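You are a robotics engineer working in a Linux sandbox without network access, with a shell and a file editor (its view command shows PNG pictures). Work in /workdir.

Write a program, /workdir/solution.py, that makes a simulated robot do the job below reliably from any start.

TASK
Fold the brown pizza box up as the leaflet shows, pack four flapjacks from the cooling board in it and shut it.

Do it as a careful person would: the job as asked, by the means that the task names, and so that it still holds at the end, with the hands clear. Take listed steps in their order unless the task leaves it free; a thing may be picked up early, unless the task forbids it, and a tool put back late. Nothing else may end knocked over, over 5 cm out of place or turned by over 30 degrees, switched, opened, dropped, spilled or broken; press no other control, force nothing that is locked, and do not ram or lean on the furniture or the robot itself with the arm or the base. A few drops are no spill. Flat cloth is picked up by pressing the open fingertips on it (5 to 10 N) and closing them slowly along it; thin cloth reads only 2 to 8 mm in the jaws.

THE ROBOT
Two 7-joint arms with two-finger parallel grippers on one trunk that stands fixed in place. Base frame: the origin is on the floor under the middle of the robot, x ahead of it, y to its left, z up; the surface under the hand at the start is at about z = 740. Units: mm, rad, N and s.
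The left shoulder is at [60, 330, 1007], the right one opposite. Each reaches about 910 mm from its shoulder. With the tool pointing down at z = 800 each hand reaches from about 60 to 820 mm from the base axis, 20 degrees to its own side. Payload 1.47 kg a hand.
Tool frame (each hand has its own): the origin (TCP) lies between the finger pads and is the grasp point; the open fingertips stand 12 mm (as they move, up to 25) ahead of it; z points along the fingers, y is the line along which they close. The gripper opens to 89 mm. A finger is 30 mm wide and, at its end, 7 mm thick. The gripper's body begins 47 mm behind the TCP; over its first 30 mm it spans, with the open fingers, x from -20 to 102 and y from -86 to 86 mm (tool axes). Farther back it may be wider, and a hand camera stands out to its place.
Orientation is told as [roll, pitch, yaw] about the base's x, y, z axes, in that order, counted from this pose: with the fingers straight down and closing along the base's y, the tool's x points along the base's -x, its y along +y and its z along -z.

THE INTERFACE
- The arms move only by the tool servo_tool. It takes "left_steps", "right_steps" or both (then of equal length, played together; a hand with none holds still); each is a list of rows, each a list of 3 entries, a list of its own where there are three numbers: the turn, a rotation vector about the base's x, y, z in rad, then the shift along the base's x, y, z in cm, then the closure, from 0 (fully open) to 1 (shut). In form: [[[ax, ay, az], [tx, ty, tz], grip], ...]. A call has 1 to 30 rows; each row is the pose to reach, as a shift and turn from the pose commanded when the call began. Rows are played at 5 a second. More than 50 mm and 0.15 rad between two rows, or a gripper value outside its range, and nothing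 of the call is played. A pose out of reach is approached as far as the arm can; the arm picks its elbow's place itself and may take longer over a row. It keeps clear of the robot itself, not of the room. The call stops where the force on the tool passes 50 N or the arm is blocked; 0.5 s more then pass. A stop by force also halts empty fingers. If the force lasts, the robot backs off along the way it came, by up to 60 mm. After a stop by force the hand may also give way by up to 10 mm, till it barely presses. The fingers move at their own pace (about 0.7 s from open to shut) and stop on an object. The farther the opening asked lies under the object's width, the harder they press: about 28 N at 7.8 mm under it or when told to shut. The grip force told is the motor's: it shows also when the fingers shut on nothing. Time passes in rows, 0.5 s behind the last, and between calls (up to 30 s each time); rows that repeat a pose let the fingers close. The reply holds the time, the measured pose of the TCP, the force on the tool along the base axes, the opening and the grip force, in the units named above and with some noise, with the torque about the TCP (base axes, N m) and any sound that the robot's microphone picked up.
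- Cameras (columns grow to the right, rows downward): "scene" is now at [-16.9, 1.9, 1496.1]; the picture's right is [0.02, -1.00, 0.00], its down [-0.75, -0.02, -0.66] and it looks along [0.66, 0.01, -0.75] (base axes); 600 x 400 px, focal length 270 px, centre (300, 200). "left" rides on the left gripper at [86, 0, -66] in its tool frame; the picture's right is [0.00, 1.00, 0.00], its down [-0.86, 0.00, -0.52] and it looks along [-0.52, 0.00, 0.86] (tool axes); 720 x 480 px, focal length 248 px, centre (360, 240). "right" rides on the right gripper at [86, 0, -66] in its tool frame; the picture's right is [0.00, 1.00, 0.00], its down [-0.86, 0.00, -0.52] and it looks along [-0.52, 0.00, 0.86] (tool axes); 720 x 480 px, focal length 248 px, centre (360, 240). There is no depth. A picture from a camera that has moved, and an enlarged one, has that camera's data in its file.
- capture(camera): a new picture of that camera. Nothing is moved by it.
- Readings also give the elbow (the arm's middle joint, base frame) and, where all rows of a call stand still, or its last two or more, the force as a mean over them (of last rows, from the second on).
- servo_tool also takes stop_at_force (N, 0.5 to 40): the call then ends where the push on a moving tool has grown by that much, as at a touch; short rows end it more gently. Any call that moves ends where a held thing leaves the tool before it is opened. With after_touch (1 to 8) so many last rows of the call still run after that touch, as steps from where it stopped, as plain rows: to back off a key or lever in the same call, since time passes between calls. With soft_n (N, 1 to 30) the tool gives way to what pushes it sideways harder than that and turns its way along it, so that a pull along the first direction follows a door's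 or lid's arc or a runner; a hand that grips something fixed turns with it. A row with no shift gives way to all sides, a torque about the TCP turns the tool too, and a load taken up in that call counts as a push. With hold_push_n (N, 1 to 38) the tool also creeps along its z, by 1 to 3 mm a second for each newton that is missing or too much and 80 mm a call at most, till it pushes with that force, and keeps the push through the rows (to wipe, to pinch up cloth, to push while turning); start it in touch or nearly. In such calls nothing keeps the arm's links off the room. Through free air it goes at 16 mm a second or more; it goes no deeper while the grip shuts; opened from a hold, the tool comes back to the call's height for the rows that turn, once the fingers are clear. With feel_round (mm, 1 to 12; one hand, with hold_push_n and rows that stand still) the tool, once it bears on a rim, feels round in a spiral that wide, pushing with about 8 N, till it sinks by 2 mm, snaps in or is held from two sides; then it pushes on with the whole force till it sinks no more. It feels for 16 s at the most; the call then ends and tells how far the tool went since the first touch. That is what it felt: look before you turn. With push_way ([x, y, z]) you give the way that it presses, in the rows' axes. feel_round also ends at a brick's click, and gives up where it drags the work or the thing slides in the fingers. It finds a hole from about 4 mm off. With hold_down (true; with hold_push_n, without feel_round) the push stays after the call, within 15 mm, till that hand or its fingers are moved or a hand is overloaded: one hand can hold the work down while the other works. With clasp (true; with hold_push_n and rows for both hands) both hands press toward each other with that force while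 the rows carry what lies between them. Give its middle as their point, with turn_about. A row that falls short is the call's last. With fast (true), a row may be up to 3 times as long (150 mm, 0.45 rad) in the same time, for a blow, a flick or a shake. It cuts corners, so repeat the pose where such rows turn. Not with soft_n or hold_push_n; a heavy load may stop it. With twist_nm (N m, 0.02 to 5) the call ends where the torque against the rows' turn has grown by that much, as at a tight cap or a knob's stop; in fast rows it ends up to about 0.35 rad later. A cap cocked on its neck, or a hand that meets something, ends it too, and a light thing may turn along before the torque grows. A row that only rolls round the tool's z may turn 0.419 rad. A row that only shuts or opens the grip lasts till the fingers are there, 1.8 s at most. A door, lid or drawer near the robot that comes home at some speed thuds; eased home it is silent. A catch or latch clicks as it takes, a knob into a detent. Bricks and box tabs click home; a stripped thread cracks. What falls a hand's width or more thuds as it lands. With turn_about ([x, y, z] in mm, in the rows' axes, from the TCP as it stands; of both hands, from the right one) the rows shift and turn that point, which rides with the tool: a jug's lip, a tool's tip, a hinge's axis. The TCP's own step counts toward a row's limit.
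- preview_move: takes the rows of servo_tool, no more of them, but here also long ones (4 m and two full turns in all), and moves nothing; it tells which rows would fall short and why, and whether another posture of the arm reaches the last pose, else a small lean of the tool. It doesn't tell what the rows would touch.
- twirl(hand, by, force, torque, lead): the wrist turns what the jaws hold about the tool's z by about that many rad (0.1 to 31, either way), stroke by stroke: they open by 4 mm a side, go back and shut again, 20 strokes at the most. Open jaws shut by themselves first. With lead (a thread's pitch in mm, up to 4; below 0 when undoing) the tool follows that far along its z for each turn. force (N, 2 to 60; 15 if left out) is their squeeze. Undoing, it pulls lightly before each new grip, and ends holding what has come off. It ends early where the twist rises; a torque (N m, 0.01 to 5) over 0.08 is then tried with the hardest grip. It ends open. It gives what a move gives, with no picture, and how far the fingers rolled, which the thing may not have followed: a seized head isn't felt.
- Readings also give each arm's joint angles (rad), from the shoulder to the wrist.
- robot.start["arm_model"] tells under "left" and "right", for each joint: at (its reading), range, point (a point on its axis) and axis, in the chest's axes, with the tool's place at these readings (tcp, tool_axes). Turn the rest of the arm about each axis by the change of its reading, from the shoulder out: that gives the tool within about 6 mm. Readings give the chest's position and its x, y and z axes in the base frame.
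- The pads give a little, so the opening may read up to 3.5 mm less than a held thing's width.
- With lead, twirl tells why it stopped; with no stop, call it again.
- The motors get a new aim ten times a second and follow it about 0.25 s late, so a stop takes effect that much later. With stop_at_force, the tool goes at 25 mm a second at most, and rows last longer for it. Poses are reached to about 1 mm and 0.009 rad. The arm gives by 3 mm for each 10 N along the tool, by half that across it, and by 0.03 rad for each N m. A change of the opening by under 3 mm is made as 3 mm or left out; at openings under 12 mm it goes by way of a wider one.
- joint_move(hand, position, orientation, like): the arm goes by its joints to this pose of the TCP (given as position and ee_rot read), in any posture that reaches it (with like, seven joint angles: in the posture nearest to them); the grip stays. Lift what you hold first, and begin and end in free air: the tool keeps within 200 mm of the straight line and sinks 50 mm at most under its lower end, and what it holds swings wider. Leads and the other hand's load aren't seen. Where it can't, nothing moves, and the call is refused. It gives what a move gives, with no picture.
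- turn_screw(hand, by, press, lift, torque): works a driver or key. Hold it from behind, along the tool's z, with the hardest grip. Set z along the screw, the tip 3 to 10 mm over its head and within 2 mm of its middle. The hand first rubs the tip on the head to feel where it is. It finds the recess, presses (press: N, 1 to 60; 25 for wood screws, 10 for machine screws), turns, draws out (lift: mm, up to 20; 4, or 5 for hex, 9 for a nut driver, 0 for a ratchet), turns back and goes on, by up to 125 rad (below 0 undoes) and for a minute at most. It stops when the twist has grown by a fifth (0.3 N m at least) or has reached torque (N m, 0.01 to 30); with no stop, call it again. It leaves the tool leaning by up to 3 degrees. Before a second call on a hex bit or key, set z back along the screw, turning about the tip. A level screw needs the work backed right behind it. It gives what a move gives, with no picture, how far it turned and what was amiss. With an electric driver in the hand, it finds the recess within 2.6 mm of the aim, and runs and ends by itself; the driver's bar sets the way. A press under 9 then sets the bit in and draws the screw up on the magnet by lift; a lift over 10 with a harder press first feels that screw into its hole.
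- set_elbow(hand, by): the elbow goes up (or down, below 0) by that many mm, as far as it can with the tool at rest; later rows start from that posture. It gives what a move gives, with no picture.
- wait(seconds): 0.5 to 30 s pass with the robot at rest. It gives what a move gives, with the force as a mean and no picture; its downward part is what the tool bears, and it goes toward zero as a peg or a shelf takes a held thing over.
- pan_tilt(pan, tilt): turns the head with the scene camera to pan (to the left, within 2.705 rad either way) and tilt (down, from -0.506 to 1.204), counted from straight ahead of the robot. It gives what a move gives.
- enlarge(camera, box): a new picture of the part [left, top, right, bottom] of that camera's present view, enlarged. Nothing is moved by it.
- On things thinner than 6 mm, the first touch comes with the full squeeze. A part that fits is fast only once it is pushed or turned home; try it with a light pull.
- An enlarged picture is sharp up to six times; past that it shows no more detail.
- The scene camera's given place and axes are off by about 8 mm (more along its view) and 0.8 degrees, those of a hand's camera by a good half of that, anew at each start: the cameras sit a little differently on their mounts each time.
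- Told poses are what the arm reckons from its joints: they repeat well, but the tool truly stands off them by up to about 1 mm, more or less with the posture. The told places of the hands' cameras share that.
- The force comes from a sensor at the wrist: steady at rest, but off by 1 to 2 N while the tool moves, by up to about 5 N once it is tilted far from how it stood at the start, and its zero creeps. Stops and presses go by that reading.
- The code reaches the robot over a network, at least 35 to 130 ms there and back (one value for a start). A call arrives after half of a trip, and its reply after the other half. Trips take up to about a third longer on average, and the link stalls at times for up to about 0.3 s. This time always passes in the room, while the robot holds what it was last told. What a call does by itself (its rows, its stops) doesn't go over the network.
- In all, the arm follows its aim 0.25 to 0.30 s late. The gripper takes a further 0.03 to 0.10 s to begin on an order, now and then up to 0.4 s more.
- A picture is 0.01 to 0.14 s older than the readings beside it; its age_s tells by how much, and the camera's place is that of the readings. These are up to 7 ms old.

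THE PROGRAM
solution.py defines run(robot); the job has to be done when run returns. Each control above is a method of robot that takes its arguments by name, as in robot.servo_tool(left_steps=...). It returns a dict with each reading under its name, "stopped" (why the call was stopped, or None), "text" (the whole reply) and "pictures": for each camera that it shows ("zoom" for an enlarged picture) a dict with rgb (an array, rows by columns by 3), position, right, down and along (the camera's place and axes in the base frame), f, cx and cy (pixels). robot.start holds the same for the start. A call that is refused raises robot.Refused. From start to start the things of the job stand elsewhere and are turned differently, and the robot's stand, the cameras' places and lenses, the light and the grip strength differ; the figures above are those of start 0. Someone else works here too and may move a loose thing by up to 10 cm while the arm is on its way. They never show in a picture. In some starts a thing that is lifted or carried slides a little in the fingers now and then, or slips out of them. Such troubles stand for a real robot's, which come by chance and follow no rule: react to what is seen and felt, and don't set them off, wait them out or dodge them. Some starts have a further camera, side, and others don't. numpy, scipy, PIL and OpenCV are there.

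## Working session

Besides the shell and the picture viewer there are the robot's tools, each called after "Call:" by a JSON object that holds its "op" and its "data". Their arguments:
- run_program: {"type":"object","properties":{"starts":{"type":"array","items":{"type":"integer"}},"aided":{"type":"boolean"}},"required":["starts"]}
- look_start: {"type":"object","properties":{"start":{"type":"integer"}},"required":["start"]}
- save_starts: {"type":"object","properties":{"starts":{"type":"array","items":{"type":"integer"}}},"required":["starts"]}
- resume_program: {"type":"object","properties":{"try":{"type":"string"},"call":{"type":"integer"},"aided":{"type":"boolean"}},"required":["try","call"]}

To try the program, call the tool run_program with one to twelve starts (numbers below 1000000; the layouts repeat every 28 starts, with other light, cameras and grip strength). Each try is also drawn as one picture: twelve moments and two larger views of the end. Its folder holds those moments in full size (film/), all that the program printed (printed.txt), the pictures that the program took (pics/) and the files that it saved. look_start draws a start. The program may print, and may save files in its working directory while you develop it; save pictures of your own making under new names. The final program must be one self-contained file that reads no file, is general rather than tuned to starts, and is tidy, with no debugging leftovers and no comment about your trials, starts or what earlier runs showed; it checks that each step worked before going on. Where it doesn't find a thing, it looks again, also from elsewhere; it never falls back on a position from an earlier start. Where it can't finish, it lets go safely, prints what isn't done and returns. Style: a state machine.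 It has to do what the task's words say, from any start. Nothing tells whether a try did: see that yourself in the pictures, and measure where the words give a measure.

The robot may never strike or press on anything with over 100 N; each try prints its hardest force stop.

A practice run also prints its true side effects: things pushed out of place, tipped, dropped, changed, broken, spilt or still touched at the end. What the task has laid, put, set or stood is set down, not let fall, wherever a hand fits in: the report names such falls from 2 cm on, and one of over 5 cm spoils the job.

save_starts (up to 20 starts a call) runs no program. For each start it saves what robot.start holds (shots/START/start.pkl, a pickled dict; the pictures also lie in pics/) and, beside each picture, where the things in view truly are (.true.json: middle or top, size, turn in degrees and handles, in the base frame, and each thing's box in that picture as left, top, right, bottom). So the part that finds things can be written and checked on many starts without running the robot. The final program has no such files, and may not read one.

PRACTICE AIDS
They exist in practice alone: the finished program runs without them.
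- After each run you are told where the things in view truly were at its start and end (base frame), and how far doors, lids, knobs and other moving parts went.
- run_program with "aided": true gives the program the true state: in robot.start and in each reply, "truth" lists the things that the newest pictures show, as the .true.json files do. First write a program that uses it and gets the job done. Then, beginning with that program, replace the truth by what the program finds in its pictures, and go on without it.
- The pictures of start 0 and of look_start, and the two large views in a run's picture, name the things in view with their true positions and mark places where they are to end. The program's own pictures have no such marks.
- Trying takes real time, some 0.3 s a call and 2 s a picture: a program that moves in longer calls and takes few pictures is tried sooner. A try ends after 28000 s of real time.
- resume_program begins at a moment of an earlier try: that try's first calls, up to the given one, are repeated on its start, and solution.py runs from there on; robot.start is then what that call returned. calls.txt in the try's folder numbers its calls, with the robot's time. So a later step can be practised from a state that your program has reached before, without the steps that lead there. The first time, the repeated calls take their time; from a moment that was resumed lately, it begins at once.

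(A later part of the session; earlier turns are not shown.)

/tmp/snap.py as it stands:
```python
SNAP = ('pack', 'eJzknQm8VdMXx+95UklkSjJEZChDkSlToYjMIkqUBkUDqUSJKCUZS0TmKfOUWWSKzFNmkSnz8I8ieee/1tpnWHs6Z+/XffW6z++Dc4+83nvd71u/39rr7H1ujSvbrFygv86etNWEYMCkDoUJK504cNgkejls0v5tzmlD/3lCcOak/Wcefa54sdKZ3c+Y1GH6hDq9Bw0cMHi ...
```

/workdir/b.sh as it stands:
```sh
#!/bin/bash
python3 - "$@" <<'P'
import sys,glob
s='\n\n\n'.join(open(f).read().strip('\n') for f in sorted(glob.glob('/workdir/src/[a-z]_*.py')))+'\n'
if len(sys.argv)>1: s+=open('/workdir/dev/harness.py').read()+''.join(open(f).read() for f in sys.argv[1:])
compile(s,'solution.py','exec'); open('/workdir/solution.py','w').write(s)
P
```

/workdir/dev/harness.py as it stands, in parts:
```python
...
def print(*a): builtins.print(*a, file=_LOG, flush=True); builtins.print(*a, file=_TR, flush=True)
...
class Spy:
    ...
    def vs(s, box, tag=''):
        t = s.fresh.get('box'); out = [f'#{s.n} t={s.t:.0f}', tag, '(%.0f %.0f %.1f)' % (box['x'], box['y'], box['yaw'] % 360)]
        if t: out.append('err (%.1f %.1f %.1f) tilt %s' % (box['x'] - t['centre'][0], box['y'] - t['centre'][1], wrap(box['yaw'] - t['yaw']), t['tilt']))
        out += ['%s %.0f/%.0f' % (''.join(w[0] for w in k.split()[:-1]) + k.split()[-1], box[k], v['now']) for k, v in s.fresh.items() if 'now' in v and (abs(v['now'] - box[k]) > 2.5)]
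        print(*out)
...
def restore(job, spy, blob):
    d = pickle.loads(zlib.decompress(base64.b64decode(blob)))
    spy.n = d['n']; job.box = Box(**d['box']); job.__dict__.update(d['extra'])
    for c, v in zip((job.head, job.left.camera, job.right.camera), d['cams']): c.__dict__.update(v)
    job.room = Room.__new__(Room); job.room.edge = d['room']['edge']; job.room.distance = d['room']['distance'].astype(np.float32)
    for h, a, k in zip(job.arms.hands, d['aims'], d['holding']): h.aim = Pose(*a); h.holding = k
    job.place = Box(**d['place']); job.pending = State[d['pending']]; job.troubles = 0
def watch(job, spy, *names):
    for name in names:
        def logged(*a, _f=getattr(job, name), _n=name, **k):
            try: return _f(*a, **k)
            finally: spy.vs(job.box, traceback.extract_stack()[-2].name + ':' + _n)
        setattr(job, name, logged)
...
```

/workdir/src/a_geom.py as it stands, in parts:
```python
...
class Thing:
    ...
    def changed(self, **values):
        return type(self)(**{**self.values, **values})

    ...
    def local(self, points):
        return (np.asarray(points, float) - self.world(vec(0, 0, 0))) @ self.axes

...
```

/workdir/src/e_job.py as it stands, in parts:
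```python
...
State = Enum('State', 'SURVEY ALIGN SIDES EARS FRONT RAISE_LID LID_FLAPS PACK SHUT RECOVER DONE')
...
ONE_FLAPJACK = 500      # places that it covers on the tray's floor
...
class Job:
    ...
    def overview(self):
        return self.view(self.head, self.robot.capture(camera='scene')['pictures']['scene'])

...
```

```bash
cd /workdir; sed -n 428,443p runs/077_start211/calls.txt | tr '\n' ';'; cat > dev/r211d.py <<'P'
def run(robot):
    spy = Spy(robot); job = spy.job = Job(spy); left = job.left
    restore(job, spy, SNAP[1]); watch(job, spy, 'review')
    job.box = job.box.changed(x=501.0, y=-168.0); job.place = job.box; job.packed = 3
    def looked(_f=job.look_into_tray):
        r = _f(); print('  cover %.2f' % (len(job.covered) / ONE_FLAPJACK), r, 'true', [(job.box.local(t['centre']).round().tolist(), t['tilt']) for t in spy.jacks if abs(job.box.local(t['centre'])).max() < 90]); return r
    job.look_into_tray = looked
    def outside(view, *a, _f=job.outside):
        r = _f(view, *a); print(f'  #{spy.n} jacks', [(round(j['x']), round(j['y']), round(j['yaw'] % 180)) for j in r]); return r
    job.outside = outside
    def start():
        job.pending = State.PACK
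        return State.RECOVER
    job.survey = start; globals()['TRIES'] = -3
    try: job.run()
    except Exception: print(traceback.format_exc()[-600:])
    job.overview(); spy.vs(job.box, 'end'); print('packed', job.packed)
P
./b.sh dev/r211d.py /tmp/snap.py
```

```text
428 735.9 s servo_tool;429 737.1 s servo_tool;430 738.5 s servo_tool;431 738.6 s capture;432 742.8 s servo_tool;433 743.6 s joint_move;434 743.6 s capture;435 743.7 s enlarge;436 747.5 s servo_tool;437 748.4 s servo_tool;438 748.4 s capture;439 752.5 s servo_tool;440 753.3 s joint_move;441 753.4 s capture;442 753.5 s enlarge;443 757.4 s servo_tool;
```

Call:
{"op": "resume_program", "data": {"try": "077_start211", "call": 442, "aided": true}}

```text
start 211: the program ran to its end; ended at 893 s after 74 calls; force stops 0; side effects: none; picture: runs/082_start211/film.png
truly, at the start (base frame, mm): brown pizza box middle [583.0, -182.0, 741.0], turned 177.0 degrees; flapjack middle [599.0, 164.0, 759.0], turned 126.0 degrees; brown pizza box inside top [583.0, -184.0, 743.0], turned 177.0 degrees; flapjack middle [733.0, 242.0, 759.0], turned 123.0 degrees; flapjack middle [545.0, 105.0, 759.0], turned 119.0 degrees; flapjack middle [678.0, 182.0, 759.0], turned 116.0 degrees; brown pizza box right side middle [477.0, -177.0, 741.0], turned to -0.0 degrees (shut 90.0, open 0.0); brown pizza box right back ear middle [473.0, -277.0, 741.0], turned to 0.0 degrees (shut 90.0, open 0.0); brown pizza box right front ear middle [483.0, -75.0, 741.0], turned to -0.0 degrees (shut 90.0, open 0.0); brown pizza box back wall middle [578.0, -283.0, 741.0], turned to -0.0 degrees (shut 90.0, open 0.0); brown pizza box right lid wing middle [478.0, -377.0, 741.0], turned to 0.0 degrees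 (shut 90.0, open 0.0); brown pizza box front wall middle [588.0, -82.0, 741.0], turned to -0.0 degrees (shut 90.0, open 0.0); cooling board middle [639.0, 174.0, 745.0], turned 120.0 degrees; brown pizza box wall top middle [589.0, -54.0, 741.0], turned to -0.0 degrees (shut 90.0, open 0.0); brown pizza box inner wall middle [591.0, -28.0, 741.0], turned to 0.0 degrees (shut 90.0, open 0.0); brown pizza box lid middle [573.0, -379.0, 741.0], turned to 0.0 degrees (shut 90.0, open 0.0)
truly, at the end (base frame, mm): brown pizza box middle [506.0, -167.0, 741.0], turned 180.0 degrees; brown pizza box inside top [506.0, -169.0, 743.0], turned 180.0 degrees; brown pizza box back wall middle [506.0, -245.0, 766.0], turned to 87.6 degrees (shut 90.0, open 0.0); brown pizza box right lid wing middle [431.0, -171.0, 770.0], turned to 96.5 degrees (shut 90.0, open 0.0); brown pizza box lid middle [506.0, -174.0, 788.0], turned to 93.3 degrees (shut 90.0, open 0.0); brown pizza box right side middle [425.0, -167.0, 766.0], turned to 89.6 degrees (shut 90.0, open 0.0)
truly, parts that move: brown pizza box right side turns from 90 (shut) to 0 (open) degrees: -0 at the start, -0 to 89.6 on the way, 89.6 at the end; brown pizza box right back ear turns from 90 (shut) to 0 (open) degrees: 0 at the start, 0 to 94 on the way, 91.1 at the end; brown pizza box right front ear turns from 90 (shut) to 0 (open) degrees: -0 at the start, -0 to 90 on the way, 89.6 at the end; brown pizza box back wall turns from 90 (shut) to 0 (open) degrees: -0 at the start, -0 to 90.6 on the way, 87.6 at the end; brown pizza box right lid wing turns from 90 (shut) to 0 (open) degrees: 0 at the start, 0 to 96.6 on the way, 96.5 at the end; brown pizza box front wall turns from 90 (shut) to 0 (open) degrees: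 -0 at the start, -0 to 90.5 on the way, 89.5 at the end; brown pizza box wall top turns from 90 (shut) to 0 (open) degrees: -0 at the start, -0 to 82.9 on the way, 81.8 at the end; brown pizza box inner wall turns from 90 (shut) to 0 (open) degrees: 0 at the start, 0 to 97.2 on the way, 97.2 at the end
```

```bash
cd /workdir; d=$(ls -d runs/*_start211 | tail -1); cat $d/log.txt | sed 's/\.0//g' | cut -c1-190 | head -30
```

```text
#12 t=774 recover:review (505 -169 179.9)
  cover 3.53 False true []
  #20 jacks [(501, -10, 89)]
  #23 jacks [(508, -6, 91)]
  #25 jacks [(510, -4, 88)]
  #31 jacks [(510, -10, 89)]
  #33 jacks [(509, -10, 90)]
  cover 3.57 False true [([-31, 29, 12], 0), ([30, -28, 12], 180), ([-31, -26, 12], 0), ([29, 31, 12], 0)]
#73 t=889 shut:review (506 -167 179.7) err (0.2 0.4 -0.3) tilt 0 lid 90/93 wtop 90/82 flap 90/86 iwall 90/97
The box is folded, packed and shut.
#74 t=889 end (506 -167 179.7) err (0.2 0.4 -0.3) tilt 0 lid 90/93
packed 4
```

```bash
cd /workdir; python3 mock.py 15 3 2>&1 | tail -4 | cut -c1-160; ./b.sh; awk 'length>120{print FILENAME": "FNR}' solution.py; python3 -m pyflakes solution.py 2>&1 | head; grep -c "harness\|SNAP\|truth" solution.py; cp solution.py final_083.py; md5sum solution.py; sed -n '/# ---- packing/,/# ---- shutting/p' solution.py
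```

```text
  put [-30 -28] 42.0 0 88
  put [ 30 -28] 42.0 0 95
The box is folded, packed and shut.
3 t=635 508.5 40.0
python3.13: No module named pyflakes
0
6d072f10fb1a390de6dd010741f5ccab  solution.py
    # ---- packing

    def on_box(self, jack):
        x, y, _ = self.box.local(jack.world((0, 0, 0)))
        return abs(x) < 90 and -85 < y < 320

    def look_into_tray(self):
        """Note the places in the tray that flapjacks cover; returns whether one has come since the last look."""
        self.hover(self.left, (0, -10), FRONT)
        view, = self.locate(self.left)
        before, self.covered = self.covered, covered_floor(view, self.box)
        return before is not None and len(self.covered) - len(before) > ONE_FLAPJACK / 3

    def outside(self, view, height=BOARD_HEIGHT):
        return [jack for jack in find_flapjacks(view, height) if jack['x'] > self.room.edge and not self.on_box(jack)]

    def find_loose(self):
        """Look for the flapjacks outside the box: with the head, then from two places with the left hand."""
        left, found = self.left, []
        left.park()
        middle = vec(self.room.edge + 250, self.box['y'] + 280, TABLE)
        for facing in None, 90, -90:
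            if facing is None:
                view = self.close_up(self.overview(), middle + vec((-250, 280, 0), (280, -400, 0), (-250, -400, 0)))
            else:
                left.go(self.over(left, middle, facing, 260))
                view = self.see(left)
            found += [jack for jack in self.outside(view) if all(jack.distance(other) > 35 for other in found)]
            if len(found) + self.packed >= FLAPJACKS:
                break
        if not found:
            raise Trouble('no more flapjacks are found')
        return found

    def follow(self, jack):
        """Update what is known of the loose flapjacks from the left hand's view; returns the one nearest to this."""
        seen = self.outside(self.see(self.left), jack['z'])
        unseen = [known for known in self.loose if all(known.distance(other) > 30 for other in [jack, *seen])]
        self.loose = seen + unseen
        return min(seen, key=jack.distance, default=None)

    def approach(self, grasp):
        """Bring the open fingers over the flapjack; returns where it is then seen, or None if it lies otherwise."""
        left, jack, crowding = self.left, grasp.jack, grasp.crowding(self.loose)
        left.go(*left.via(left.within_reach(grasp.over(jack, 85)), 100))
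        for height, period, shift, turn in (85, 180, 14, 20), (34, 90, 5, 8):
            left.go(left.within_reach(grasp.over(jack, height)), step=20)
            seen = self.follow(jack)
            if not seen or seen.distance(jack) > shift or abs(wrap(seen['yaw'] - jack['yaw'], period)) > turn:
                return None
            if grasp.crowding(self.loose) > crowding + 0.6:
                return None
            jack = seen.changed(yaw=jack['yaw'] + wrap(seen['yaw'] - jack['yaw'], period))
        return jack

    def take(self, grasp, jack):
        """Feel for what the flapjack lies on, grip it gently just over that and lift it; returns whether it comes."""
        left = self.left
        left.go(grasp.over(jack, 24), grasp.over(jack, -jack['z'] - 4), step=2.5, stop_at_force=3)
        ground = left.pose.tip()[2] - grasp.over(jack, 0).tip()[2] + jack['z']
        self.loose = [other for other in self.loose if other.distance(jack) > 30]
        if abs(ground - jack['z']) < 5 or ground > BOARD_HEIGHT + FLAPJACK[2] / 2:
            left.go(left.aim._replace(tcp=left.pose.tcp + 3 * UP))
            left.grip_gently(grasp.span)
        if not left.loaded:
            left.go(left.aim.opened(grasp.span + 16), dwell=2)
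            self.loose.append(jack.changed(z=0.0 if ground < 5 else BOARD_HEIGHT))
        left.go(left.above(left.aim, CARRY + 15 * sin(grasp.lean)), step=10)
        return left.loaded

    def brush(self, jack):
        """Pass just over a flapjack, toward free table, to push off another that may have fallen on it."""
        left, top = self.left, vec(jack['x'], jack['y'], TABLE + BOARD_HEIGHT + FLAPJACK[2] + 5)
        others = [other for other in self.loose if other.distance(jack) > 30]

        def room(angle):
            start, landing = [Thing(x=top[0] + by * cos(angle), y=top[1] + by * sin(angle)) for by in (-70, 70)]
            return min(landing['x'] - self.room.edge, *map(landing.distance, others),
                       start.distance(self.box) - 90, landing.distance(self.box) - 90)

        toward = way(max(range(90, 271, 15), key=room))
        start, end = [left.pointing(top + by * toward, 90) for by in (-70, 42)]
        left.go(*left.via(left.above(start, 70), 100))
        if not left.go(start, stop_at_force=3):
            left.go(end, step=10)
        self.loose = []

    def pick(self):
        """Take up the loose flapjack that is best to take next, and return the grasp."""
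        failed = []
        for attempt in range(1, 15):
            self.loose = self.loose or self.find_loose()
            grasp = min((Grasp(self.left, jack, quarter) for jack in self.loose for quarter in range(4)),
                        key=lambda option: option.cost(self.loose, failed))
            if grasp.lean == math.inf:
                raise Trouble('no flapjack is within reach')
            if jack := self.approach(grasp):
                if self.take(grasp, jack):
                    return grasp
                failed.append(grasp)
            if attempt % 5 == 0:
                self.brush(grasp.jack)
        raise Trouble('the fingers do not get hold of a flapjack')

    def put(self, grasp, spot):
        """Carry the flapjack low over the table to the front of the tray, then over its wall, and set it down."""
        left, (x, y) = self.left, spot

        def pose(x, y, height):
            return left.at(self.box, (x, y, height + 15 * sin(grasp.lean)), FRONT, BACK, grasp.lean, left.aim.width)

        gate, over_gate = pose(x, -135, CARRY), pose(x, -135, OVER_WALL)
        corner = gate.shifted(vec(0, max(0, left.aim.tcp[1] - gate.tcp[1]), 0))
        corner = corner.shifted(vec(np.clip(left.aim.tcp[0] - gate.tcp[0], 0, 80), 0, 0))
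        left.go(corner, gate, step=35)
        seen, outlines = fit([self.close_up(self.overview(), self.box.corners())], self.box)
        if not agree(outlines) or seen.distance(self.box) > 10:
            raise Trouble('the box is not where it was')
        left.check_load()
        rise = over_gate
        for u, v in np.outer((1, 0.6, 0.2), spot):
            left.go(rise, *[pose(u, v, OVER_WALL)] * 2, pose(u, v, CARRY + 4), step=35)
            if not left.go(pose(u, v, 15), step=5, stop_at_force=3):
                left.go(pose(u, v, CARD - 3), step=1.5, stop_at_force=3)
            left.check_load()
            if left.pose.tip()[2] < pose(u, v, 34).tip()[2]:
                left.loaded = False
                left.go(left.aim.opened(grasp.span + 6), dwell=2)
                return left.draw_back(60)
            rise = pose(u, v, OVER_WALL)
        left.go(rise, over_gate, over_gate, gate, step=35)
        raise Trouble('the flapjack does not go into the tray')

    def pack(self):
        self.right.park()
        self.loose = []
        self.packed += self.look_into_tray()
        while self.packed < FLAPJACKS:
            grasp, place = self.pick(), self.box
            self.put(grasp, free_spot(self.covered, grasp.span))
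            if not self.look_into_tray() and self.box.distance(place) > 8:
                raise Trouble('the flapjack has missed the tray')
            self.packed += 1
        return State.SHUT

    # ---- shutting
```

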